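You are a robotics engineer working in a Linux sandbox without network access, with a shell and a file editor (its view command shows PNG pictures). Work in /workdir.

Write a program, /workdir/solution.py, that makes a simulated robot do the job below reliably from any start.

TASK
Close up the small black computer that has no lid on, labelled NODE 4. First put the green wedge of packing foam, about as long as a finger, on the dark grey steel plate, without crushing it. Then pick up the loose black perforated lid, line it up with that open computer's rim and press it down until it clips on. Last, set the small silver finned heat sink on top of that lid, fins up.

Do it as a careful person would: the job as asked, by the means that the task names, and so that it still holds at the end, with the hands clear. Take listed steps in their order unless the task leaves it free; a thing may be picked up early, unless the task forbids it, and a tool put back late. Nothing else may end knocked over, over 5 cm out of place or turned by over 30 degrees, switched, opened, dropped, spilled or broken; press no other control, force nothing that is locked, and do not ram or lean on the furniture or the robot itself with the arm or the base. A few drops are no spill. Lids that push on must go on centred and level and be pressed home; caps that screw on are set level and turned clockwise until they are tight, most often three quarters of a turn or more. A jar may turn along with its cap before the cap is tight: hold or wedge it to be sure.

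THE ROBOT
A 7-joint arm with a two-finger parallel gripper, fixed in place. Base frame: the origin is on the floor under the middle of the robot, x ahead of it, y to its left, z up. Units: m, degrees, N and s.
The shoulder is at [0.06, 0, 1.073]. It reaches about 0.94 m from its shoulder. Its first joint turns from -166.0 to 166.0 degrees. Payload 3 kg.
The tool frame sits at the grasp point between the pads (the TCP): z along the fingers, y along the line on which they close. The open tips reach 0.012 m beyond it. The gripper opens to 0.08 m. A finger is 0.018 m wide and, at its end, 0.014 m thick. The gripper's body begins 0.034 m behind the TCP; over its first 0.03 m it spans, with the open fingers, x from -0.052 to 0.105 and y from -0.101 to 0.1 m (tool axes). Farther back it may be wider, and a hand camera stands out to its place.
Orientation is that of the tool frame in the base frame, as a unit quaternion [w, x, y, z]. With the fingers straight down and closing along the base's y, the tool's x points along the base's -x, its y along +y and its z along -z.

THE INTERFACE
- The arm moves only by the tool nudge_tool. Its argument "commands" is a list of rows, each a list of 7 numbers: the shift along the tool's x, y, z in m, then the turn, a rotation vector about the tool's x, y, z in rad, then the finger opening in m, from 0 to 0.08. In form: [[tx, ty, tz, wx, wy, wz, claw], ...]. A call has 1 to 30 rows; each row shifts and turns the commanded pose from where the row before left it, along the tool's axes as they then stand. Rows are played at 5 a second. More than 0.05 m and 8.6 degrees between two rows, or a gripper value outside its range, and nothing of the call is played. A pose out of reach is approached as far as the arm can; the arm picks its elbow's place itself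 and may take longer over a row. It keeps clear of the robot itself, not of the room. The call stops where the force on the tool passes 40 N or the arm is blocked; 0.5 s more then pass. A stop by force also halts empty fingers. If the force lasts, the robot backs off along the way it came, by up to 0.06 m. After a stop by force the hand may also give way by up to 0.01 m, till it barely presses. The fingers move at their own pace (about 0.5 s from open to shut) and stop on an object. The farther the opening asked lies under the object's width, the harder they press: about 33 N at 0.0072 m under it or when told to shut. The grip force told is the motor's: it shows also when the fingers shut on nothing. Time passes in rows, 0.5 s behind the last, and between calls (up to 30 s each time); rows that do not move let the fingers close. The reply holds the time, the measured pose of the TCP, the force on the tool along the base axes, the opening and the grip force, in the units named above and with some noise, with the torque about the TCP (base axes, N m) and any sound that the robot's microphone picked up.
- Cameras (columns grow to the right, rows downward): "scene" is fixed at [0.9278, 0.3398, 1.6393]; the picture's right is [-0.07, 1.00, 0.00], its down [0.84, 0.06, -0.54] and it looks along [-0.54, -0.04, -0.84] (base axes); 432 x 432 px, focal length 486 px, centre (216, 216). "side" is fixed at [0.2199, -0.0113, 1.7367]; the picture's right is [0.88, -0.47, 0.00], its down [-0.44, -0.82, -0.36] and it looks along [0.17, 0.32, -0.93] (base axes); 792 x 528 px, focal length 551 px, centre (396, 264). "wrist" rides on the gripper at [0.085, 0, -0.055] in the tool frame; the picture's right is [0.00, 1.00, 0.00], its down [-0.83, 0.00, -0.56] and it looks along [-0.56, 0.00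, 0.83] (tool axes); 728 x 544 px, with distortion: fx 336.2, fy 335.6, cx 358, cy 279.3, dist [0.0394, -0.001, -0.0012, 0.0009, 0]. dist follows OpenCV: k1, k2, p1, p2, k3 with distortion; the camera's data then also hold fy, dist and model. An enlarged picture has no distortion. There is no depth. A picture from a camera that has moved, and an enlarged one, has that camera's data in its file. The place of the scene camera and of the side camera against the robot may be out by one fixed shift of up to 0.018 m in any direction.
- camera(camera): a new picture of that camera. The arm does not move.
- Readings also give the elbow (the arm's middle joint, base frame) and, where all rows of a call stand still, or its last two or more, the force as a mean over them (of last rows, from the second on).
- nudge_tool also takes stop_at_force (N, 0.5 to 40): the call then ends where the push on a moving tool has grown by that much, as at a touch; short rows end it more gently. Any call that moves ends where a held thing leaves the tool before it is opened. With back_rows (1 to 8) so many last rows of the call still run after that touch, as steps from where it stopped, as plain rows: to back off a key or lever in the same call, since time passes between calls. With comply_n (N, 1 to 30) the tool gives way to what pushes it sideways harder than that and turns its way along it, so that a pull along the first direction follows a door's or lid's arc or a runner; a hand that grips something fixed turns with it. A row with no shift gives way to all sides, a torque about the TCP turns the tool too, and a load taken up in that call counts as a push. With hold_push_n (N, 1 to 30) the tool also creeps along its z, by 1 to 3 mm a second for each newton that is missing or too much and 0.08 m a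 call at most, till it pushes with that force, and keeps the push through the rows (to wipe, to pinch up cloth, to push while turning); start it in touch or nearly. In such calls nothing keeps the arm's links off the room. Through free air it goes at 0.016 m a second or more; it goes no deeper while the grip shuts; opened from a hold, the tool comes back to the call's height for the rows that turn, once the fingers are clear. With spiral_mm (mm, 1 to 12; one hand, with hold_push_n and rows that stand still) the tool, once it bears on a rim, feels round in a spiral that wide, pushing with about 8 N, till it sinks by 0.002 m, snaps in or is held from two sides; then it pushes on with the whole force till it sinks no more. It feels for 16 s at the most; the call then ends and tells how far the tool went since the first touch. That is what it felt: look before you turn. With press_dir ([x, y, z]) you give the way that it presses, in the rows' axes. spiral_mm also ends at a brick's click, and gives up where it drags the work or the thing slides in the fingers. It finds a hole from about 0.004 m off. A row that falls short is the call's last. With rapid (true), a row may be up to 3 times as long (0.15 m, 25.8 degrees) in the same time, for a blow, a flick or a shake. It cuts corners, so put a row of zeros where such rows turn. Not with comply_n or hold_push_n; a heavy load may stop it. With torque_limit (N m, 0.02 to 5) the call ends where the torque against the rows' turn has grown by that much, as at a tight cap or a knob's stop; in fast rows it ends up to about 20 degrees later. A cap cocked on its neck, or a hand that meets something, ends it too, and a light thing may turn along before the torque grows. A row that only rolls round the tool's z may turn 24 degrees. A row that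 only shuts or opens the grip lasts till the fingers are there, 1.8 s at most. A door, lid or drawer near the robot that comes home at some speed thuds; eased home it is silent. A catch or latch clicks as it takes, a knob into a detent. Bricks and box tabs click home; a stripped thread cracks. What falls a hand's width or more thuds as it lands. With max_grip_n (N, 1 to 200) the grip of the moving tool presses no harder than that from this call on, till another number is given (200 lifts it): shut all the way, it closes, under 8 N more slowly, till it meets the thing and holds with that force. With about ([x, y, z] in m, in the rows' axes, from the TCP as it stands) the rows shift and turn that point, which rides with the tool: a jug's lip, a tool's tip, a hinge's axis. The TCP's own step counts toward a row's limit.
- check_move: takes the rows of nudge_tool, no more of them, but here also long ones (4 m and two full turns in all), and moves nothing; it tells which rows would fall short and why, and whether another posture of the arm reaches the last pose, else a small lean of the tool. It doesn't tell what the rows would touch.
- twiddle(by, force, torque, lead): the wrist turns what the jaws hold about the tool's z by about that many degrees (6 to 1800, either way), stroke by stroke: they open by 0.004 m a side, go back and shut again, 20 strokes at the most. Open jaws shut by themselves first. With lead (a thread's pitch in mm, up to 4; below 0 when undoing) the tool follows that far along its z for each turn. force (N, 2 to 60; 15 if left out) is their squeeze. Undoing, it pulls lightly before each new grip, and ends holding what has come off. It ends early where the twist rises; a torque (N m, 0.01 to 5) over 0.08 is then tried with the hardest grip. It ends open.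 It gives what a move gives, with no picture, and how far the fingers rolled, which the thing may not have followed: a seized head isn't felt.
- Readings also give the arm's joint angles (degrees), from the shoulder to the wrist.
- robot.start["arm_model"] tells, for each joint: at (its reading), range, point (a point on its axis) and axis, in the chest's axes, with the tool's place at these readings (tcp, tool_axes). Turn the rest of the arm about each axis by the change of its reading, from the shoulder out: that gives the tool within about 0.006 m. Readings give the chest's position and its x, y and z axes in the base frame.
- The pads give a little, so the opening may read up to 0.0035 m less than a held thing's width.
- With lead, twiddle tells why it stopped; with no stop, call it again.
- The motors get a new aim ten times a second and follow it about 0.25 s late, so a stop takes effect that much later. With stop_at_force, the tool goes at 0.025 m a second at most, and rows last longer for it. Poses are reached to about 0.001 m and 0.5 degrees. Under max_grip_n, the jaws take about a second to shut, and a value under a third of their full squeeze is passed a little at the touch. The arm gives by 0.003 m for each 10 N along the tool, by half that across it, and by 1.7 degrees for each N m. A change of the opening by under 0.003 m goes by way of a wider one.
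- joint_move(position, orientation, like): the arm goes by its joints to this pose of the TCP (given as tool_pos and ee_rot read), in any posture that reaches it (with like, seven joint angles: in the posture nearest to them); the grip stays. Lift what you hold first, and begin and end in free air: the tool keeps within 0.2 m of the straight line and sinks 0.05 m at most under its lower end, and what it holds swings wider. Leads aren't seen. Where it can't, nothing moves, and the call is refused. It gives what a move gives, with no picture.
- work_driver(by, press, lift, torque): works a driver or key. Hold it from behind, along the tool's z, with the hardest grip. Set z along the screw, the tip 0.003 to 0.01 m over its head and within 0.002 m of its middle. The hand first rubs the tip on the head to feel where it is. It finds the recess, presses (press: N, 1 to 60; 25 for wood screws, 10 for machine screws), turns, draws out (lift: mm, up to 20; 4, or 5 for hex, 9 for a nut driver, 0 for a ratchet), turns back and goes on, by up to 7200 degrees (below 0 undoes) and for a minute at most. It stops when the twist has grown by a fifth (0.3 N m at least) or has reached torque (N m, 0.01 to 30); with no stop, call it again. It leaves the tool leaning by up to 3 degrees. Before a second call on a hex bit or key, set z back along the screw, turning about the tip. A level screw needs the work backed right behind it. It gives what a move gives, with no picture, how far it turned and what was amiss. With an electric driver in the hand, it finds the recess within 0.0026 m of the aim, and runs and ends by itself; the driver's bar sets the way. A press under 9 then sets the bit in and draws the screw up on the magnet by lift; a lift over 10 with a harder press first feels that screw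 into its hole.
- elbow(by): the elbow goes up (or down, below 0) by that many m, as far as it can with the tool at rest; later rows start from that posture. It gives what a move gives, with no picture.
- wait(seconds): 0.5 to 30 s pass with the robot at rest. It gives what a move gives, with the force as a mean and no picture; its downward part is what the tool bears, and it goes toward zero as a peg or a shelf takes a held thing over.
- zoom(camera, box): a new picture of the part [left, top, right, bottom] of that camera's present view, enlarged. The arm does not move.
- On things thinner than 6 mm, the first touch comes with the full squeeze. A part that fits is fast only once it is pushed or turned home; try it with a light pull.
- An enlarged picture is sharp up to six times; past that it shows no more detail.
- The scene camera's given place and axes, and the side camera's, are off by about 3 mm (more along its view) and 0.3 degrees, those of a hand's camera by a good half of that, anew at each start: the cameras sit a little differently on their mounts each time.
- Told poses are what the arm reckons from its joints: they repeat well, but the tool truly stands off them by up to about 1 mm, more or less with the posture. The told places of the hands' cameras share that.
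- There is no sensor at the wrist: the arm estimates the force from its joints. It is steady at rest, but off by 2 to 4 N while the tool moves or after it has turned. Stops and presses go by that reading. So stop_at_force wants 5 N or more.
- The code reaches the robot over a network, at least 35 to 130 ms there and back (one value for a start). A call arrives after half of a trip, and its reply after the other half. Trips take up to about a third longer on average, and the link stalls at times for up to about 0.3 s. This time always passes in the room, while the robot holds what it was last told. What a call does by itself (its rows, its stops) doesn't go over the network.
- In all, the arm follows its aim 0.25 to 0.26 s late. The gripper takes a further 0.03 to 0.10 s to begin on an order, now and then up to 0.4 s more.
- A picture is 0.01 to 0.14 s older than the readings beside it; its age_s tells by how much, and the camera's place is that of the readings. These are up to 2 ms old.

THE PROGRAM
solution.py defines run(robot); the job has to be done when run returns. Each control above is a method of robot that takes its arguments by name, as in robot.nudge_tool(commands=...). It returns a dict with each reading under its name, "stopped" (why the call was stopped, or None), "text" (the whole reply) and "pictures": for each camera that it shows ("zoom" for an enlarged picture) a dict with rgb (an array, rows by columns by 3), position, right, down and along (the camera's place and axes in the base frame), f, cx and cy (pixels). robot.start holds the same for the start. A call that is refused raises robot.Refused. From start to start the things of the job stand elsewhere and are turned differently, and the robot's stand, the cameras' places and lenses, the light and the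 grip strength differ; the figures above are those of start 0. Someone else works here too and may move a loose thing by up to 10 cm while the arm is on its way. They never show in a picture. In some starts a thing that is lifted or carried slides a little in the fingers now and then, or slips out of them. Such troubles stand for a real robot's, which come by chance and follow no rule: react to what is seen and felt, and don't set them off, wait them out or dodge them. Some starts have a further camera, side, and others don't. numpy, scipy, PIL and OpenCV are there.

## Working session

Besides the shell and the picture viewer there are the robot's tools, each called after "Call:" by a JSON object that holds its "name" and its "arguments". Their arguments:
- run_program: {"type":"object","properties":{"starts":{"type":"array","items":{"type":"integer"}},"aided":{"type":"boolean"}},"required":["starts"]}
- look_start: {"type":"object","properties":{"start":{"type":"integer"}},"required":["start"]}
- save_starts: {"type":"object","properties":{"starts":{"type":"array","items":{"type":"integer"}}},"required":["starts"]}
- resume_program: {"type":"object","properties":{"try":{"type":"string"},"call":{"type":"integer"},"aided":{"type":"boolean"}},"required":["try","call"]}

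Start 0 reads:
clock: 0.0
tool_pos: [0.097, 0.372, 1.0106]
ee_rot: [0.0, 0.001, 1.0, -0.002]
wrist_force: [0.0, 0.0, 0.0]
ft_torque: [0.0, 0.0, 0.0]
width: 0.08
gripper_force: 0.1
joint angles: [76.4, -26.3, 8.0, 154.7, 4.6, 51.7, 80.8]
elbow: [0.033, -0.0621, 1.3919]
chest position: [0.0001, 0.0001, 1.0729]
chest axes: [[1.0, -0.0002, 0.0], [0.0002, 1.0, 0.0], [0.0, 0.0, 1.0]]
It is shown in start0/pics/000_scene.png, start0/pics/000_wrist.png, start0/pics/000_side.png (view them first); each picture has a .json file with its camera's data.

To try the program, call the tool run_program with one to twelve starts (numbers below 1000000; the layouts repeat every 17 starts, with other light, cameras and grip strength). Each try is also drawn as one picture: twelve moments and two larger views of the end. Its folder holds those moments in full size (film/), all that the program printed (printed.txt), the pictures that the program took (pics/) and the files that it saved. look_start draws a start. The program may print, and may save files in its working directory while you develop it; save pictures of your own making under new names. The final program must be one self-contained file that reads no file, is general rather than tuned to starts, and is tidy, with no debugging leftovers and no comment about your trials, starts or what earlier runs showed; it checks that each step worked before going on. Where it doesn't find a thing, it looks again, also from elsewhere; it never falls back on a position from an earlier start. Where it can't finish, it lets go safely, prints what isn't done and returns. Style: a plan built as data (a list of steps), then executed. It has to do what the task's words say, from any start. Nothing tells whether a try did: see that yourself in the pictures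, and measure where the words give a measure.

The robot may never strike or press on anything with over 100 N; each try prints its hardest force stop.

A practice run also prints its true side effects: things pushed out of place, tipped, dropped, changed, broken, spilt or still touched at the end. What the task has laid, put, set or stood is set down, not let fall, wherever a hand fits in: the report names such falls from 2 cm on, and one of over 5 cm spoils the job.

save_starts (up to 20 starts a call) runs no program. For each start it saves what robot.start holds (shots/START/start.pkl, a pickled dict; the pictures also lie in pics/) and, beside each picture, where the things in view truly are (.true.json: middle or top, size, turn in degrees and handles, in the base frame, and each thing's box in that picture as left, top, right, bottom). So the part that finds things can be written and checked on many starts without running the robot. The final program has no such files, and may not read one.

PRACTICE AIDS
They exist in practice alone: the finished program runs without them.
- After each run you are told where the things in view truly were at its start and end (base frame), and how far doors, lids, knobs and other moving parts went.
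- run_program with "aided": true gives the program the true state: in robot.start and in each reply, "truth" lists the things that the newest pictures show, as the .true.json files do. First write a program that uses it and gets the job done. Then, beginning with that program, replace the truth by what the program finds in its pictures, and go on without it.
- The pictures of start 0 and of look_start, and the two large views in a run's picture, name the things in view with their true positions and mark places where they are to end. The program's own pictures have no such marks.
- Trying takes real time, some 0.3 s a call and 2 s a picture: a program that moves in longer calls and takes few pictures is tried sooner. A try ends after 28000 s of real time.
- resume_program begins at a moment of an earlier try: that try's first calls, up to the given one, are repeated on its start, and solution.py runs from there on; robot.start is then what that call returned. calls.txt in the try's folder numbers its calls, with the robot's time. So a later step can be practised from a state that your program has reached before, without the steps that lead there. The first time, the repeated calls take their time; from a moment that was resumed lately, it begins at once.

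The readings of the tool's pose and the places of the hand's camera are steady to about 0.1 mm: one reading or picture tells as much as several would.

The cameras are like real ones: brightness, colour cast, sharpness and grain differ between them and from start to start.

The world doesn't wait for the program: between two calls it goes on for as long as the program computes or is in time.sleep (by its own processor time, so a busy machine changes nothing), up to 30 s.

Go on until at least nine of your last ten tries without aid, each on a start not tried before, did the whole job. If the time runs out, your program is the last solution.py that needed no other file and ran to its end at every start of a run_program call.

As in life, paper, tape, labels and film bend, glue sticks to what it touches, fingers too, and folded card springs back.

```bash
cd /workdir && ls -laR . | head -50 && for f in start0/pics/*.json; do echo $f; cat $f; echo; done; nproc; free -g; python3 -c "import cv2, scipy, numpy; print(cv2.__version__, scipy.__version__, numpy.__version__)"
```

```text
.:
total 16
drwxr-xr-x  4 agent agent 4096 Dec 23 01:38 .
drwxr-xr-x 22 root  root  4096 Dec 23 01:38 ..
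drwxr-xr-x  2 agent agent 4096 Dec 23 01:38 pics
drwxr-xr-x  3 agent agent 4096 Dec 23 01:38 start0

./pics:
total 8
drwxr-xr-x 2 agent agent 4096 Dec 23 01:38 .
drwxr-xr-x 4 agent agent 4096 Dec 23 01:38 ..

./start0:
total 12
drwxr-xr-x 3 agent agent 4096 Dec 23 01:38 .
drwxr-xr-x 4 agent agent 4096 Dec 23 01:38 ..
drwxr-xr-x 2 agent agent 4096 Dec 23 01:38 pics

./start0/pics:
total 1696
drwxr-xr-x 2 agent agent   4096 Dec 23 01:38 .
drwxr-xr-x 3 agent agent   4096 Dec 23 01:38 ..
-rw-r--r-- 1 agent agent    196 Jan  1  1970 000_scene.json
-rw-r--r-- 1 agent agent 297205 Jan  1  1970 000_scene.png
-rw-r--r-- 1 agent agent    196 Jan  1  1970 000_side.json
-rw-r--r-- 1 agent agent 844518 Jan  1  1970 000_side.png
-rw-r--r-- 1 agent agent    274 Jan  1  1970 000_wrist.json
-rw-r--r-- 1 agent agent 566220 Jan  1  1970 000_wrist.png
start0/pics/000_scene.json
{"position": [0.9278, 0.3398, 1.6393], "right": [-0.0734, 0.9973, 0.0], "down": [0.8377, 0.0617, -0.5426], "along": [-0.5411, -0.0398, -0.84], "f": 485.8, "cx": 216.0, "cy": 216.0, "age_s": 0.075}
start0/pics/000_side.json
{"position": [0.2199, -0.0113, 1.7367], "right": [0.882, -0.4713, 0.0], "down": [-0.44, -0.8235, -0.3582], "along": [0.1688, 0.3159, -0.9336], "f": 551.3, "cx": 396.0, "cy": 264.0, "age_s": 0.104}
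start0/pics/000_wrist.json
{"position": [0.0121, 0.372, 1.0653], "right": [0.0016, 1.0, -0.0018], "down": [0.8279, -0.0003, 0.5609], "along": [0.5609, -0.0024, -0.8279], "f": 336.2, "cx": 358.0, "cy": 279.3, "fy": 335.6, "dist": [0.0394, -0.001, -0.0012, 0.0009, 0], "model": "radial", "age_s": 0.038}
2
               total        used        free      shared  buff/cache   available
Mem:               3           0           3           0           0           3
Swap:              0           0           0
4.12.0 1.16.1 2.3.5
```

View /workdir/start0/pics/000_scene.png

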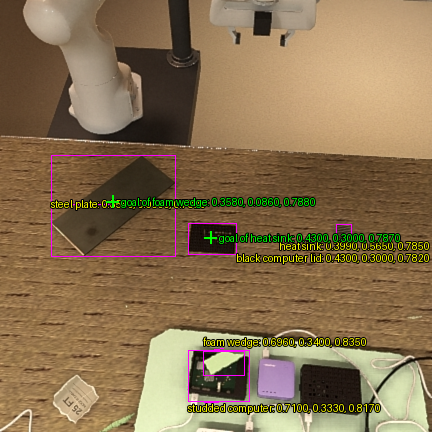

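View /workdir/start0/pics/000_wrist.png

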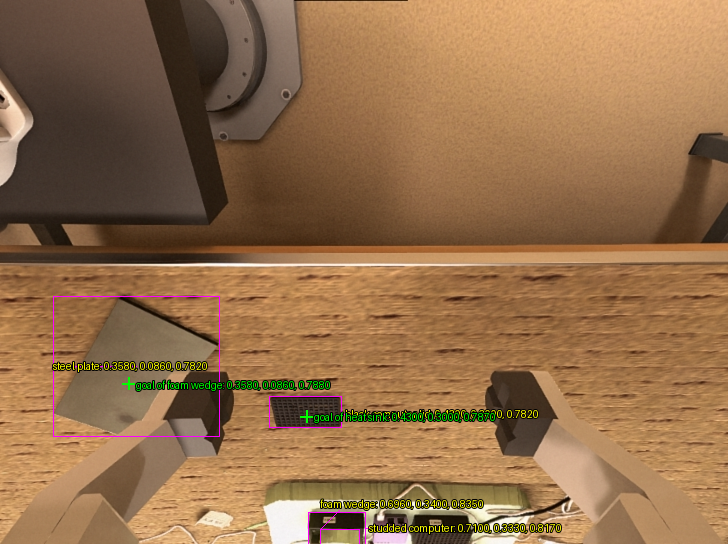

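View /workdir/start0/pics/000_side.png

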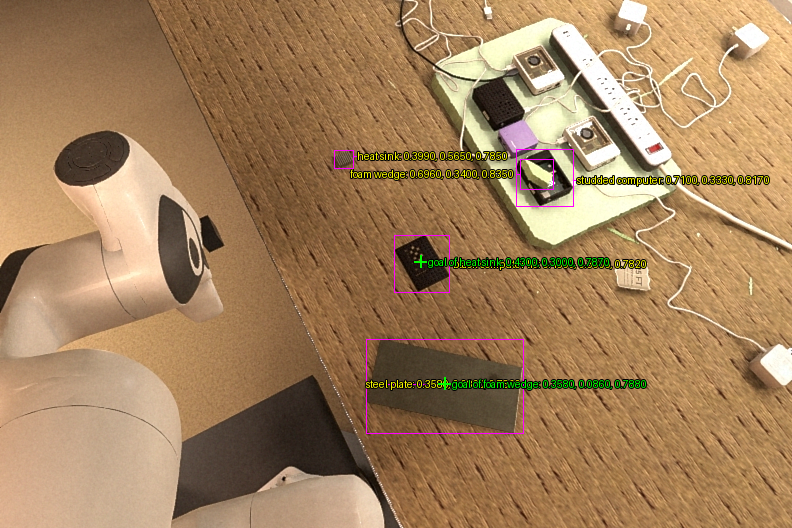

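Call:
{"name": "save_starts", "arguments": {"starts": [0,1,2,3,4,5,6,7,8,9,10,11,12,13,14,15,16,17,18,19]}}

```text
shots/0: start.pkl, pics/000_scene.true.json, pics/000_wrist.true.json, pics/000_side.true.json
shots/1: start.pkl, pics/000_scene.true.json, pics/000_wrist.true.json, pics/000_side.true.json
shots/2: start.pkl, pics/000_scene.true.json, pics/000_wrist.true.json, pics/000_side.true.json
shots/3: start.pkl, pics/000_scene.true.json, pics/000_wrist.true.json, pics/000_side.true.json
shots/4: start.pkl, pics/000_scene.true.json, pics/000_wrist.true.json, pics/000_side.true.json
shots/5: start.pkl, pics/000_scene.true.json, pics/000_wrist.true.json, pics/000_side.true.json
shots/6: start.pkl, pics/000_scene.true.json, pics/000_wrist.true.json, pics/000_side.true.json
shots/7: start.pkl, pics/000_scene.true.json, pics/000_wrist.true.json, pics/000_side.true.json
shots/8: start.pkl, pics/000_scene.true.json, pics/000_wrist.true.json, pics/000_side.true.json
shots/9: start.pkl, pics/000_scene.true.json, pics/000_wrist.true.json, pics/000_side.true.json
shots/10: start.pkl, pics/000_scene.true.json, pics/000_wrist.true.json, pics/000_side.true.json
shots/11: start.pkl, pics/000_scene.true.json, pics/000_wrist.true.json, pics/000_side.true.json
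shots/12: start.pkl, pics/000_scene.true.json, pics/000_wrist.true.json, pics/000_side.true.json
shots/13: start.pkl, pics/000_scene.true.json, pics/000_wrist.true.json, pics/000_side.true.json
shots/14: start.pkl, pics/000_scene.true.json, pics/000_wrist.true.json, pics/000_side.true.json
shots/15: start.pkl, pics/000_scene.true.json, pics/000_wrist.true.json, pics/000_side.true.json
shots/16: start.pkl, pics/000_scene.true.json, pics/000_wrist.true.json, pics/000_side.true.json
shots/17: start.pkl, pics/000_scene.true.json, pics/000_wrist.true.json, pics/000_side.true.json
shots/18: start.pkl, pics/000_scene.true.json, pics/000_wrist.true.json, pics/000_side.true.json
shots/19: start.pkl, pics/000_scene.true.json, pics/000_wrist.true.json, pics/000_side.true.json
```

```bash
cd /workdir && ls shots/0/pics; for f in shots/0/pics/*.true.json; do echo $f; cat $f; echo; done; python3 -c "
import pickle
d=pickle.load(open('shots/0/start.pkl','rb'))
for k,v in d.items():
    if k=='pictures':
        for c,p in v.items():
            print(c,{a:(b if a!='rgb' else (b.shape,b.dtype)) for a,b in p.items()})
    else: print(k,repr(v))
"
```

```text
000_scene.json
000_scene.png
000_scene.true.json
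000_side.json
000_side.png
000_side.true.json
000_wrist.json
000_wrist.png
000_wrist.true.json
shots/0/pics/000_scene.true.json
{"time_s": 0.0, "things": [{"name": "foam wedge", "centre": [0.696, 0.34, 0.835], "size": [0.066, 0.037, 0.018], "yaw": -91.0, "tilt": 13, "foot_top_z": [0.82, 0.849], "box": [203, 351, 244, 375]}, {"name": "steel plate", "centre": [0.358, 0.086, 0.782], "size": [0.11, 0.25, 0.005], "yaw": 50.0, "tilt": 0, "foot_top_z": [0.78, 0.785], "box": [51, 155, 175, 256]}, {"name": "studded computer", "centre": [0.71, 0.333, 0.817], "size": [0.094, 0.067, 0.024], "yaw": 87.0, "tilt": 0, "foot_top_z": [0.805, 0.828], "box": [188, 350, 249, 401]}, {"name": "heat sink", "centre": [0.399, 0.565, 0.785], "size": [0.028, 0.028, 0.011], "yaw": -3.0, "tilt": 0, "foot_top_z": [0.78, 0.791], "box": [336, 224, 351, 240]}, {"name": "black computer lid", "centre": [0.43, 0.3, 0.782], "size": [0.094, 0.067, 0.004], "yaw": -90.0, "tilt": 0, "foot_top_z": [0.78, 0.784], "box": [188, 223, 236, 254]}]}
shots/0/pics/000_side.true.json
{"time_s": 0.0, "things": [{"name": "foam wedge", "centre": [0.696, 0.34, 0.835], "size": [0.066, 0.037, 0.018], "yaw": -91.0, "tilt": 13, "foot_top_z": [0.82, 0.849], "box": [520, 159, 553, 189]}, {"name": "steel plate", "centre": [0.358, 0.086, 0.782], "size": [0.11, 0.25, 0.005], "yaw": 50.0, "tilt": 0, "foot_top_z": [0.78, 0.785], "box": [366, 339, 523, 433]}, {"name": "studded computer", "centre": [0.71, 0.333, 0.817], "size": [0.094, 0.067, 0.024], "yaw": 87.0, "tilt": 0, "foot_top_z": [0.805, 0.828], "box": [516, 149, 573, 206]}, {"name": "heat sink", "centre": [0.399, 0.565, 0.785], "size": [0.028, 0.028, 0.011], "yaw": -3.0, "tilt": 0, "foot_top_z": [0.78, 0.791], "box": [334, 150, 353, 168]}, {"name": "black computer lid", "centre":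 [0.43, 0.3, 0.782], "size": [0.094, 0.067, 0.004], "yaw": -90.0, "tilt": 0, "foot_top_z": [0.78, 0.784], "box": [394, 235, 449, 292]}]}
shots/0/pics/000_wrist.true.json
{"time_s": 0.0, "things": [{"name": "foam wedge", "centre": [0.696, 0.34, 0.835], "size": [0.066, 0.037, 0.018], "yaw": -91.0, "tilt": 13, "foot_top_z": [0.82, 0.849], "box": [320, 529, 359, 545]}, {"name": "steel plate", "centre": [0.358, 0.086, 0.782], "size": [0.11, 0.25, 0.005], "yaw": 50.0, "tilt": 0, "foot_top_z": [0.78, 0.785], "box": [53, 296, 219, 436]}, {"name": "studded computer", "centre": [0.71, 0.333, 0.817], "size": [0.094, 0.067, 0.024], "yaw": 87.0, "tilt": 0, "foot_top_z": [0.805, 0.828], "box": [308, 512, 365, 545]}, {"name": "heat sink", "centre": [0.399, 0.565, 0.785], "size": [0.028, 0.028, 0.011], "yaw": -3.0, "tilt": 0, "foot_top_z": [0.78, 0.791]}, {"name": "black computer lid", "centre": [0.43, 0.3, 0.782], "size": [0.094, 0.067, 0.004], "yaw": -90.0, "tilt": 0, "foot_top_z": [0.78, 0.784], "box": [269, 396, 341, 427]}]}
stopped None
text 'clock: 0.0\ntool_pos: [0.097, 0.372, 1.0106]\nee_rot: [0.0, 0.001, 1.0, -0.002]\nwrist_force: [0.0, 0.0, 0.0]\nft_torque: [0.0, 0.0, 0.0]\nwidth: 0.08\ngripper_force: 0.1\njoint angles: [76.4, -26.3, 8.0, 154.7, 4.6, 51.7, 80.8]\nelbow: [0.033, -0.0621, 1.3919]\nchest position: [0.0001, 0.0001, 1.0729]\nchest axes: [[1.0, -0.0002, 0.0], [0.0002, 1.0, 0.0], [0.0, 0.0, 1.0]]'
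clock 0.0
tool_pos [0.097, 0.372, 1.0106]
ee_rot [0.0, 0.001, 1.0, -0.002]
wrist_force [0.0, 0.0, 0.0]
ft_torque [0.0, 0.0, 0.0]
width 0.08
gripper_force 0.1
joint angles [76.4, -26.3, 8.0, 154.7, 4.6, 51.7, 80.8]
elbow [0.033, -0.0621, 1.3919]
chest position [0.0001, 0.0001, 1.0729]
chest axes [[1.0, -0.0002, 0.0], [0.0002, 1.0, 0.0], [0.0, 0.0, 1.0]]
scene {'position': array([0.9278, 0.3398, 1.6393]), 'right': array([-0.0734,  0.9973,  0.    ]), 'down': array([ 0.8377,  0.0617, -0.5426]), 'along': array([-0.5411, -0.0398, -0.84  ]), 'f': 485.8, 'cx': 216.0, 'cy': 216.0, 'age_s': 0.075, 'rgb': ((432, 432, 3), dtype('uint8'))}
wrist {'position': array([0.0121, 0.372 , 1.0653]), 'right': array([ 0.0016,  1.    , -0.0018]), 'down': array([ 8.279e-01, -3.000e-04,  5.609e-01]), 'along': array([ 0.5609, -0.0024, -0.8279]), 'f': 336.2, 'cx': 358.0, 'cy': 279.3, 'fy': 335.6, 'dist': array([ 0.0394, -0.001 , -0.0012,  0.0009,  0.    ]), 'model': 'radial', 'age_s': 0.038, 'rgb': ((544, 728, 3), dtype('uint8'))}
side {'position': array([ 0.2199, -0.0113,  1.7367]), 'right': array([ 0.882 , -0.4713,  0.    ]), 'down': array([-0.44  , -0.8235, -0.3582]), 'along': array([ 0.1688,  0.3159, -0.9336]), 'f': 551.3, 'cx': 396.0, 'cy': 264.0, 'age_s': 0.104, 'rgb': ((528, 792, 3), dtype('uint8'))}
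arm_model {'at': [76.4, -26.35, 8.04, 154.67, 4.56, 51.7, 80.8], 'range': [[-164.0, 164.0], [-99.0, 99.0], [-164.0, 164.0], [6.0, 174.0], [-164.0, 164.0], [-33.0, 179.0], [-209.0, 119.0]], 'point': [[0.06, 0.0, 0.0], [0.06, 0.0, 0.0], [0.027, -0.1363, 0.2832], [0.033, -0.0625, 0.3194], [0.083, 0.2859, 0.145], [0.083, 0.2859, 0.145], [0.097, 0.3724, 0.0377]], 'axis': [[0.0, 0.0, 1.0], [-0.9719, 0.2352, 0.0], [-0.1044, -0.4314, 0.8961], [-0.9919, 0.1112, -0.062], [0.1255, 0.7729, -0.622], [-0.987, 0.1605, 0.0002], [-0.0007, -0.0028, -1.0]], 'slides': [False, False, False, False, False, False, False], 'tcp': [0.097, 0.3722, -0.0623], 'tool_axes': [[-1.0, 0.0007, 0.0007], [0.0007, 1.0, -0.0028], [-0.0007, -0.0028, -1.0]]}
```

```bash
cd /workdir && cat > tab.py <<'E'
import pickle,json,glob,sys
import numpy as np
for s in sorted(int(x.split('/')[1]) for x in glob.glob('shots/*')):
    d=pickle.load(open(f'shots/{s}/start.pkl','rb'))
    T={}
    for f in glob.glob(f'shots/{s}/pics/*.true.json'):
        for t in json.load(open(f))['things']: T[t['name']]=t
    print(s,d['tool_pos'],d['ee_rot'],d['chest position'],d['joint angles'])
    for c,p in d['pictures'].items(): print('    ',c,p['position'],p['along'],p['f'],p['rgb'].shape)
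    for n in sorted(T): t=T[n]; print('   ',n,t['centre'],t['size'],t['yaw'],t['tilt'],t['foot_top_z'])
E
python3 tab.py
python3 -c "
from PIL import Image
for cam,(w,h),n in (('scene',(432,432),4),('side',(792,528),2),('wrist',(728,544),2)):
  for k in range(0,20,n*(3 if cam=='scene' else 3)):
    ids=list(range(k,min(20,k+n*3)))
    M=Image.new('RGB',(w*n,h*3))
    for i,s in enumerate(ids): M.paste(Image.open(f'shots/{s}/pics/000_{cam}.png'),((i%n)*w,(i//n)*h))
    M.save(f'pics/m_{cam}_{k}.png')
"; ls pics
```

```text
0 [0.097, 0.372, 1.0106] [0.0, 0.001, 1.0, -0.002] [0.0001, 0.0001, 1.0729] [76.4, -26.3, 8.0, 154.7, 4.6, 51.7, 80.8]
     scene [0.9278 0.3398 1.6393] [-0.5411 -0.0398 -0.84  ] 485.8 (432, 432, 3)
     wrist [0.0121 0.372  1.0653] [ 0.5609 -0.0024 -0.8279] 336.2 (544, 728, 3)
     side [ 0.2199 -0.0113  1.7367] [ 0.1688  0.3159 -0.9336] 551.3 (528, 792, 3)
    black computer lid [0.43, 0.3, 0.782] [0.094, 0.067, 0.004] -90.0 0 [0.78, 0.784]
    foam wedge [0.696, 0.34, 0.835] [0.066, 0.037, 0.018] -91.0 13 [0.82, 0.849]
    heat sink [0.399, 0.565, 0.785] [0.028, 0.028, 0.011] -3.0 0 [0.78, 0.791]
    steel plate [0.358, 0.086, 0.782] [0.11, 0.25, 0.005] 50.0 0 [0.78, 0.785]
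    studded computer [0.71, 0.333, 0.817] [0.094, 0.067, 0.024] 87.0 0 [0.805, 0.828]
1 [0.2365, 0.362, 1.0155] [0.0, 0.001, 1.0, 0.001] [0.0, -0.0001, 1.0731] [62.7, -21.2, 1.3, 149.8, 0.6, 51.2, 63.6]
     scene [ 0.6767 -0.5139  1.3762] [-0.3157  0.757  -0.5721] 383.7 (432, 432, 3)
     wrist [0.1512 0.3621 1.0696] [ 5.621e-01  4.000e-04 -8.271e-01] 336.2 (544, 728, 3)
     side [0.7629 0.1119 1.6994] [-0.3605  0.1257 -0.9243] 671.5 (528, 792, 3)
    black computer lid [0.43, 0.3, 0.782] [0.094, 0.067, 0.004] -90.0 0 [0.78, 0.784]
    foam wedge [0.696, 0.34, 0.835] [0.066, 0.037, 0.018] -91.0 13 [0.82, 0.849]
    heat sink [0.543, 0.328, 0.785] [0.028, 0.028, 0.011] 105.0 0 [0.78, 0.791]
    steel plate [0.384, 0.023, 0.782] [0.11, 0.25, 0.005] -177.0 0 [0.78, 0.785]
    studded computer [0.71, 0.333, 0.817] [0.094, 0.067, 0.024] 87.0 0 [0.805, 0.828]
2 [0.3978, 0.2202, 1.0418] [0.0, 0.002, 1.0, 0.0] [-0.0, -0.0002, 1.0731] [33.1, -23.3, 0.0, 147.4, 0.1, 55.9, 33.3]
     scene [ 1.0362 -0.2613  1.4693] [-0.614   0.4473 -0.6504] 359.8 (432, 432, 3)
     wrist [0.3127 0.2206 1.0966] [ 0.5621 -0.0019 -0.827 ] 336.2 (544, 728, 3)
     side [ 0.5686 -0.044   1.7876] [-0.0884  0.133  -0.9872] 593.6 (528, 792, 3)
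    black computer lid [0.48, 0.3, 0.782] [0.094, 0.067, 0.004] -90.0 0 [0.78, 0.784]
    foam wedge [0.746, 0.34, 0.835] [0.066, 0.037, 0.018] -91.0 13 [0.82, 0.849]
    heat sink [0.5, 0.204, 0.785] [0.028, 0.028, 0.011] 157.0 0 [0.78, 0.791]
    router power plug [0.722, 0.409, 0.813] [0.012, 0.006, 0.031] -92.0 90 [0.81, 0.817]
    steel plate [0.359, -0.049, 0.782] [0.11, 0.25, 0.005] -48.0 0 [0.78, 0.785]
    studded computer [0.76, 0.333, 0.817] [0.094, 0.067, 0.024] 87.0 0 [0.805, 0.828]
3 [0.3694, 0.3144, 1.0603] [0.001, 0.002, 1.0, -0.001] [-0.0, 0.0001, 1.0732] [45.2, -17.6, 0.3, 139.3, 0.0, 58.3, 45.7]
     scene [ 0.6264 -0.5356  1.5231] [-0.0587  0.7016 -0.7102] 445.7 (432, 432, 3)
     wrist [0.2845 0.3149 1.1149] [ 0.5637 -0.0021 -0.826 ] 336.2 (544, 728, 3)
     side [0.7253 0.0963 1.8152] [-0.1127 -0.0169 -0.9935] 629.1 (528, 792, 3)
    black computer lid [0.48, 0.3, 0.782] [0.094, 0.067, 0.004] -90.0 0 [0.78, 0.784]
    foam wedge [0.746, 0.34, 0.835] [0.066, 0.037, 0.018] -91.0 13 [0.82, 0.849]
    heat sink [0.544, 0.454, 0.785] [0.028, 0.028, 0.011] -164.0 0 [0.78, 0.791]
    router power plug [0.722, 0.41, 0.813] [0.012, 0.006, 0.031] -92.0 90 [0.81, 0.817]
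    steel plate [0.668, -0.116, 0.782] [0.11, 0.25, 0.005] -106.0 0 [0.78, 0.785]
    studded computer [0.76, 0.333, 0.817] [0.094, 0.067, 0.024] 87.0 0 [0.805, 0.828]
4 [0.0336, 0.4226, 1.1089] [0.002, -0.004, 1.0, 0.0] [-0.0, -0.0002, 1.0729] [63.3, -26.3, 27.0, 136.8, 12.4, 67.4, 82.6]
     scene [ 0.7357 -0.1781  1.5854] [-0.3198  0.5828 -0.7471] 437.0 (432, 432, 3)
     wrist [-0.0516  0.4222  1.1632] [ 0.567   0.0044 -0.8237] 336.2 (544, 728, 3)
     side [0.6314 0.6729 1.7667] [-0.2324 -0.3076 -0.9227] 675.3 (528, 792, 3)
    black computer lid [0.375, 0.375, 0.782] [0.094, 0.067, 0.004] -45.0 0 [0.78, 0.784]
    foam wedge [0.534, 0.591, 0.835] [0.066, 0.037, 0.018] -46.0 13 [0.82, 0.849]
    heat sink [0.254, 0.702, 0.785] [0.028, 0.028, 0.011] 111.0 0 [0.78, 0.791]
    steel plate [0.684, 0.171, 0.782] [0.11, 0.25, 0.005] -30.0 0 [0.78, 0.785]
    studded computer [0.549, 0.596, 0.817] [0.094, 0.067, 0.024] 132.0 0 [0.805, 0.828]
5 [0.4202, 0.2426, 1.0618] [0.0, 0.0, 1.0, 0.0] [0.0001, -0.0002, 1.0729] [32.1, -18.9, 1.8, 140.4, 0.7, 58.6, 33.4]
     scene [ 0.8429 -0.7454  1.4635] [-0.3482  0.6777 -0.6477] 391.3 (432, 432, 3)
     wrist [0.3352 0.2424 1.1163] [ 5.622e-01 -6.000e-04 -8.270e-01] 336.2 (544, 728, 3)
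     side [0.6182 0.0106 1.8836] [-0.1192  0.0092 -0.9928] 584.7 (528, 792, 3)
    black computer lid [0.53, 0.1, 0.782] [0.094, 0.067, 0.004] -90.0 0 [0.78, 0.784]
    foam wedge [0.796, 0.14, 0.835] [0.066, 0.037, 0.018] -91.0 13 [0.82, 0.849]
    heat sink [0.436, 0.379, 0.785] [0.028, 0.028, 0.011] -73.0 0 [0.78, 0.791]
    router power plug [0.772, 0.209, 0.813] [0.012, 0.006, 0.031] -92.0 90 [0.81, 0.817]
    steel plate [0.528, -0.33, 0.782] [0.11, 0.25, 0.005] 46.0 0 [0.78, 0.785]
    studded computer [0.81, 0.133, 0.817] [0.094, 0.067, 0.024] 87.0 0 [0.805, 0.828]
    thin foam sliver [0.67, 0.485, 0.781] [0.027, 0.006, 0.001] -90.0 0 [0.78, 0.781]
6 [0.4412, 0.2561, 1.1058] [0.0, 0.001, 1.0, 0.001] [0.0001, 0.0, 1.0729] [32.6, -16.8, 1.2, 131.6, 0.5, 65.1, 33.6]
     scene [1.0584 0.0923 1.5106] [-0.6662  0.2118 -0.7151] 447.8 (432, 432, 3)
     wrist [0.356  0.2562 1.1604] [ 5.634e-01 -2.000e-04 -8.261e-01] 336.2 (544, 728, 3)
     side [ 0.7828 -0.034   2.0667] [-0.2493  0.229  -0.941 ] 725.3 (528, 792, 3)
    adapter lead plug [0.751, 0.296, 0.813] [0.012, 0.006, 0.031] 87.0 90 [0.81, 0.817]
    black computer lid [0.43, 0.3, 0.782] [0.094, 0.067, 0.004] -90.0 0 [0.78, 0.784]
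    foam wedge [0.696, 0.34, 0.835] [0.066, 0.037, 0.018] -91.0 13 [0.82, 0.849]
    heat sink [0.584, 0.537, 0.785] [0.028, 0.028, 0.011] -51.0 0 [0.78, 0.791]
    mini router [0.711, 0.427, 0.817] [0.058, 0.059, 0.024] -92.0 0 [0.805, 0.829]
    router power plug [0.672, 0.41, 0.813] [0.012, 0.006, 0.031] -92.0 90 [0.81, 0.817]
    steel plate [0.335, 0.125, 0.782] [0.11, 0.25, 0.005] 120.0 0 [0.78, 0.785]
    studded computer [0.71, 0.333, 0.817] [0.094, 0.067, 0.024] 87.0 0 [0.805, 0.828]
7 [0.3236, 0.4006, 1.0792] [0.0, 0.0, 1.0, 0.0] [0.0, -0.0002, 1.073] [56.4, -11.9, 0.2, 130.7, 0.0, 61.2, 56.6]
     scene [-0.1034  1.08    1.3597] [ 0.4104 -0.7243 -0.5541] 520.1 (432, 432, 3)
     wrist [0.2384 0.4007 1.134 ] [ 5.633e-01 -7.000e-04 -8.262e-01] 336.2 (544, 728, 3)
     side [0.3768 0.6023 1.8097] [-0.0916 -0.2144 -0.9724] 543.0 (528, 792, 3)
    black computer lid [0.25, 0.48, 0.782] [0.094, 0.067, 0.004] 0.0 0 [0.78, 0.784]
    foam wedge [0.21, 0.746, 0.835] [0.066, 0.037, 0.018] -1.0 13 [0.82, 0.849]
    heat sink [0.177, 0.368, 0.785] [0.028, 0.028, 0.011] -17.0 0 [0.78, 0.791]
    steel plate [0.532, 0.355, 0.782] [0.11, 0.25, 0.005] 153.0 0 [0.78, 0.785]
    studded computer [0.217, 0.76, 0.817] [0.094, 0.067, 0.024] 177.0 0 [0.805, 0.828]
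8 [0.3733, -0.3835, 1.0377] [0.0, 0.0, 1.0, 0.0] [0.0001, -0.0001, 1.0731] [-48.7, -6.8, -2.0, 131.6, -0.3, 55.1, -50.5]
     scene [ 0.1788 -0.9407  1.5958] [ 0.1176  0.5484 -0.8279] 546.9 (432, 432, 3)
     wrist [ 0.2884 -0.3836  1.0923] [ 5.626e-01 -4.000e-04 -8.268e-01] 336.2 (544, 728, 3)
     side [ 0.0214 -0.1969  1.7475] [ 0.2876 -0.2624 -0.9211] 540.4 (528, 792, 3)
    adapter lead plug [0.346, -0.751, 0.813] [0.012, 0.006, 0.031] -3.0 90 [0.81, 0.817]
    black computer lid [0.565, -0.72, 0.831] [0.094, 0.067, 0.004] -2.0 0 [0.829, 0.833]
    foam wedge [0.39, -0.696, 0.835] [0.066, 0.037, 0.018] 179.0 13 [0.82, 0.849]
    heat sink [0.289, -0.546, 0.785] [0.028, 0.028, 0.011] -177.0 0 [0.78, 0.791]
    mini router [0.477, -0.711, 0.817] [0.058, 0.059, 0.024] 178.0 0 [0.805, 0.829]
m_scene_0.png
m_scene_12.png
m_side_0.png
m_side_12.png
m_side_18.png
m_side_6.png
m_wrist_0.png
m_wrist_12.png
m_wrist_18.png
m_wrist_6.pngTraceback (most recent call last):
  File "/workdir/tab.py", line 10, in <module>
    for n in sorted(T): t=T[n]; print('   ',n,t['centre'],t['size'],t['yaw'],t['tilt'],t['foot_top_z'])
                                                          ~^^^^^^^^
KeyError: 'size'
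```

```bash
cd /workdir && cat > tab.py <<'E'
import pickle,json,glob,sys
import numpy as np
for s in sorted(int(x.split('/')[1]) for x in glob.glob('shots/*')):
    if s<8: continue
    d=pickle.load(open(f'shots/{s}/start.pkl','rb'))
    T={}
    for f in glob.glob(f'shots/{s}/pics/*.true.json'):
        for t in json.load(open(f))['things']: T[t['name']]=t
    print(s,d['tool_pos'],d['ee_rot'],d['chest position'],d['joint angles'])
    #for c,p in d['pictures'].items(): print('    ',c,p['position'],p['along'],p['f'],p['rgb'].shape)
    for n in sorted(T):
        t=T[n]
        if n in ('black computer lid','foam wedge','heat sink','steel plate','studded computer'): print('   ',n,t['centre'],t['size'],t['yaw'],t['tilt'],t['foot_top_z'])
        else: print('      other',n,t.get('centre'),t.get('size'),t.get('yaw'))
E
python3 tab.py
```

```text
8 [0.3733, -0.3835, 1.0377] [0.0, 0.0, 1.0, 0.0] [0.0001, -0.0001, 1.0731] [-48.7, -6.8, -2.0, 131.6, -0.3, 55.1, -50.5]
      other adapter lead plug [0.346, -0.751, 0.813] [0.012, 0.006, 0.031] -3.0
    black computer lid [0.565, -0.72, 0.831] [0.094, 0.067, 0.004] -2.0 0 [0.829, 0.833]
    foam wedge [0.39, -0.696, 0.835] [0.066, 0.037, 0.018] 179.0 13 [0.82, 0.849]
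    heat sink [0.289, -0.546, 0.785] [0.028, 0.028, 0.011] -177.0 0 [0.78, 0.791]
      other mini router [0.477, -0.711, 0.817] [0.058, 0.059, 0.024] 178.0
      other node 3 power button [0.518, -0.7, 0.82] None None
      other router power plug [0.46, -0.672, 0.813] [0.012, 0.006, 0.031] 178.0
      other router reset button [0.447, -0.718, 0.819] None None
    steel plate [0.151, -0.26, 0.782] [0.11, 0.25, 0.005] -87.0 0 [0.78, 0.785]
    studded computer [0.565, -0.72, 0.817] [0.094, 0.067, 0.024] -2.0 0 [0.805, 0.828]
9 [0.4196, 0.2435, 1.0205] [0.001, 0.0, 1.0, 0.0] [0.0001, 0.0001, 1.073] [33.9, -15.9, 0.2, 144.0, 0.1, 51.8, 34.0]
    black computer lid [0.587, -0.092, 0.782] [0.094, 0.067, 0.004] -135.0 0 [0.78, 0.784]
    foam wedge [0.803, -0.252, 0.835] [0.066, 0.037, 0.018] -136.0 13 [0.82, 0.849]
    heat sink [0.854, 0.146, 0.785] [0.028, 0.028, 0.011] -64.0 0 [0.78, 0.791]
    steel plate [0.423, -0.208, 0.782] [0.11, 0.25, 0.005] -110.0 0 [0.78, 0.785]
    studded computer [0.808, -0.267, 0.817] [0.094, 0.067, 0.024] 42.0 0 [0.805, 0.828]
10 [0.4679, -0.0874, 1.0745] [-0.001, 0.001, 1.0, 0.0] [0.0, -0.0, 1.073] [-10.1, -22.7, -1.9, 141.8, -0.8, 61.0, -11.4]
    black computer lid [0.43, 0.25, 0.782] [0.094, 0.067, 0.004] -90.0 0 [0.78, 0.784]
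    foam wedge [0.696, 0.29, 0.835] [0.066, 0.037, 0.018] -91.0 13 [0.82, 0.849]
    heat sink [0.394, 0.618, 0.785] [0.028, 0.028, 0.011] 154.0 0 [0.78, 0.791]
    steel plate [0.424, -0.003, 0.782] [0.11, 0.25, 0.005] 10.0 0 [0.78, 0.785]
    studded computer [0.71, 0.283, 0.817] [0.094, 0.067, 0.024] 87.0 0 [0.805, 0.828]
      other torn card scrap [0.758, 0.046, 0.783] None None
11 [0.1598, -0.3394, 1.0154] [0.0, 0.0, 1.0, 0.0] [-0.0, 0.0, 1.073] [-72.9, -30.8, -0.8, 157.7, -0.5, 53.2, -73.3]
    black computer lid [0.35, -0.43, 0.782] [0.094, 0.067, 0.004] -180.0 0 [0.78, 0.784]
    foam wedge [0.39, -0.696, 0.835] [0.066, 0.037, 0.018] 179.0 13 [0.82, 0.849]
    heat sink [0.282, -0.487, 0.785] [0.028, 0.028, 0.011] 48.0 0 [0.78, 0.791]
      other node 4 power button [0.336, -0.689, 0.82] None None
    steel plate [-0.004, -0.581, 0.782] [0.11, 0.25, 0.005] -158.0 0 [0.78, 0.785]
    studded computer [0.383, -0.71, 0.817] [0.094, 0.067, 0.024] -3.0 0 [0.805, 0.828]
12 [0.378, 0.2152, 1.077] [-0.001, 0.001, 1.0, 0.0] [-0.0001, -0.0, 1.073] [34.1, -29.2, -0.1, 146.8, 0.0, 62.5, 34.2]
    black computer lid [0.35, 0.48, 0.782] [0.094, 0.067, 0.004] 0.0 0 [0.78, 0.784]
    foam wedge [0.31, 0.746, 0.835] [0.066, 0.037, 0.018] -1.0 13 [0.82, 0.849]
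    heat sink [0.18, 0.483, 0.785] [0.028, 0.028, 0.011] -61.0 0 [0.78, 0.791]
    steel plate [0.51, 0.39, 0.782] [0.11, 0.25, 0.005] 23.0 0 [0.78, 0.785]
    studded computer [0.317, 0.76, 0.817] [0.094, 0.067, 0.024] 177.0 0 [0.805, 0.828]
13 [0.5542, 0.0387, 1.0793] [0.0, 0.0, 1.0, 0.0] [0.0001, -0.0001, 1.073] [4.1, -9.1, 0.4, 127.8, 0.1, 61.4, 4.4]
      other adapter lead [0.882, 0.105, 0.793] None None
      other adapter lead plug [0.801, 0.296, 0.813] [0.012, 0.006, 0.031] 87.0
    black computer lid [0.48, 0.3, 0.782] [0.094, 0.067, 0.004] -90.0 0 [0.78, 0.784]
      other dark foam shaving [0.841, 0.171, 0.781] [0.055, 0.036, 0.004] -90.0
    foam wedge [0.746, 0.34, 0.835] [0.066, 0.037, 0.018] -91.0 13 [0.82, 0.849]
    heat sink [0.493, 0.588, 0.785] [0.028, 0.028, 0.011] 90.0 0 [0.78, 0.791]
      other node 4 power button [0.739, 0.286, 0.82] None None
    steel plate [0.36, 0.045, 0.782] [0.11, 0.25, 0.005] 139.0 0 [0.78, 0.785]
    studded computer [0.76, 0.333, 0.817] [0.094, 0.067, 0.024] 87.0 0 [0.805, 0.828]
      other torn card scrap [0.808, 0.096, 0.783] None None
14 [0.4826, -0.0503, 1.0471] [0.0, 0.0, 1.0, 0.0] [0.0001, 0.0, 1.0731] [-5.3, -19.5, -1.4, 143.2, -0.6, 56.3, -6.4]
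    black computer lid [0.43, 0.3, 0.782] [0.094, 0.067, 0.004] -90.0 0 [0.78, 0.784]
    foam wedge [0.696, 0.34, 0.835] [0.066, 0.037, 0.018] -91.0 13 [0.82, 0.849]
    heat sink [0.426, 0.208, 0.785] [0.028, 0.028, 0.011] 4.0 0 [0.78, 0.791]
    steel plate [0.49, 0.022, 0.782] [0.11, 0.25, 0.005] -90.0 0 [0.78, 0.785]
    studded computer [0.71, 0.333, 0.817] [0.094, 0.067, 0.024] 87.0 0 [0.805, 0.828]
      other torn card scrap [0.758, 0.096, 0.783] None None
15 [0.539, 0.0416, 1.0566] [0.0, 0.0, 1.0, 0.0] [-0.0001, -0.0002, 1.0731] [4.9, -10.4, 0.0, 132.6, 0.0, 57.8, 5.0]
      other adapter lead [0.832, 0.105, 0.793] None None
      other adapter lead plug [0.751, 0.296, 0.813] [0.012, 0.006, 0.031] 87.0
    black computer lid [0.43, 0.3, 0.782] [0.094, 0.067, 0.004] -90.0 0 [0.78, 0.784]
      other dark foam shaving [0.791, 0.171, 0.781] [0.055, 0.036, 0.004] -90.0
    foam wedge [0.696, 0.34, 0.835] [0.066, 0.037, 0.018] -91.0 13 [0.82, 0.849]
    heat sink [0.578, 0.379, 0.785] [0.028, 0.028, 0.011] -94.0 0 [0.78, 0.791]
      other memory card [0.708, 0.291, 0.809] [0.011, 0.001, 0.015] 177.0
      other node 4 power button [0.689, 0.286, 0.82] None None
    steel plate [0.466, -0.007, 0.782] [0.11, 0.25, 0.005] -159.0 0 [0.78, 0.785]
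    studded computer [0.71, 0.333, 0.817] [0.094, 0.067, 0.024] 87.0 0 [0.805, 0.828]
      other torn card scrap [0.758, 0.096, 0.783] None None
16 [0.3731, 0.3099, 1.0692] [-0.001, 0.0, 1.0, 0.0] [-0.0001, -0.0002, 1.0731] [42.8, -18.3, 1.8, 138.5, 0.7, 59.8, 44.2]
    black computer lid [0.375, 0.375, 0.782] [0.094, 0.067, 0.004] -45.0 0 [0.78, 0.784]
    foam wedge [0.535, 0.591, 0.835] [0.066, 0.037, 0.018] -46.0 13 [0.82, 0.849]
    heat sink [0.173, 0.393, 0.785] [0.028, 0.028, 0.011] -114.0 0 [0.78, 0.791]
      other mini router [0.484, 0.663, 0.817] [0.058, 0.059, 0.024] -47.0
      other router power plug [0.468, 0.624, 0.813] [0.012, 0.006, 0.031] -47.0
      other router reset button [0.51, 0.647, 0.819] None None
    steel plate [0.542, 0.123, 0.782] [0.11, 0.25, 0.005] 42.0 0 [0.78, 0.785]
    studded computer [0.55, 0.596, 0.817] [0.094, 0.067, 0.024] 132.0 0 [0.805, 0.828]
17 [0.2597, 0.4774, 1.0282] [0.0, -0.001, 1.0, 0.0] [0.0002, -0.0002, 1.0729] [66.9, -2.3, 0.4, 128.0, 0.0, 54.3, 67.3]
    black computer lid [0.43, 0.3, 0.782] [0.094, 0.067, 0.004] -90.0 0 [0.78, 0.784]
    foam wedge [0.696, 0.34, 0.835] [0.066, 0.037, 0.018] -91.0 13 [0.82, 0.849]
    heat sink [0.399, 0.565, 0.785] [0.028, 0.028, 0.011] -2.0 0 [0.78, 0.791]
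    steel plate [0.358, 0.086, 0.782] [0.11, 0.25, 0.005] 51.0 0 [0.78, 0.785]
    studded computer [0.71, 0.333, 0.817] [0.094, 0.067, 0.024] 87.0 0 [0.805, 0.828]
18 [0.4425, 0.1589, 1.0794] [0.0, 0.0, 1.0, 0.0] [-0.0001, 0.0001, 1.0732] [22.2, -23.7, 0.3, 141.9, 0.1, 61.7, 22.5]
      other adapter lead plug [0.751, 0.296, 0.813] [0.012, 0.006, 0.031] 87.0
    black computer lid [0.43, 0.3, 0.782] [0.094, 0.067, 0.004] -90.0 0 [0.78, 0.784]
    foam wedge [0.696, 0.34, 0.835] [0.066, 0.037, 0.018] -91.0 13 [0.82, 0.849]
    heat sink [0.543, 0.328, 0.785] [0.028, 0.028, 0.011] 105.0 0 [0.78, 0.791]
      other router power plug [0.672, 0.41, 0.813] [0.012, 0.006, 0.031] -92.0
    steel plate [0.384, 0.023, 0.782] [0.11, 0.25, 0.005] -177.0 0 [0.78, 0.785]
    studded computer [0.71, 0.333, 0.817] [0.094, 0.067, 0.024] 87.0 0 [0.805, 0.828]
      other torn card scrap [0.758, 0.096, 0.783] None None
19 [0.3739, 0.368, 1.0525] [0.0, 0.0, 1.0, 0.0] [-0.0002, 0.0001, 1.073] [49.4, -9.7, 0.2, 132.5, 0.0, 57.2, 49.5]
    black computer lid [0.48, 0.3, 0.782] [0.094, 0.067, 0.004] -90.0 0 [0.78, 0.784]
    foam wedge [0.746, 0.34, 0.835] [0.066, 0.037, 0.018] -91.0 13 [0.82, 0.849]
    heat sink [0.5, 0.204, 0.785] [0.028, 0.028, 0.011] 157.0 0 [0.78, 0.791]
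      other router power plug [0.722, 0.41, 0.813] [0.012, 0.006, 0.031] -92.0
    steel plate [0.359, -0.049, 0.782] [0.11, 0.25, 0.005] -48.0 0 [0.78, 0.785]
    studded computer [0.76, 0.333, 0.817] [0.094, 0.067, 0.024] 87.0 0 [0.805, 0.828]
```

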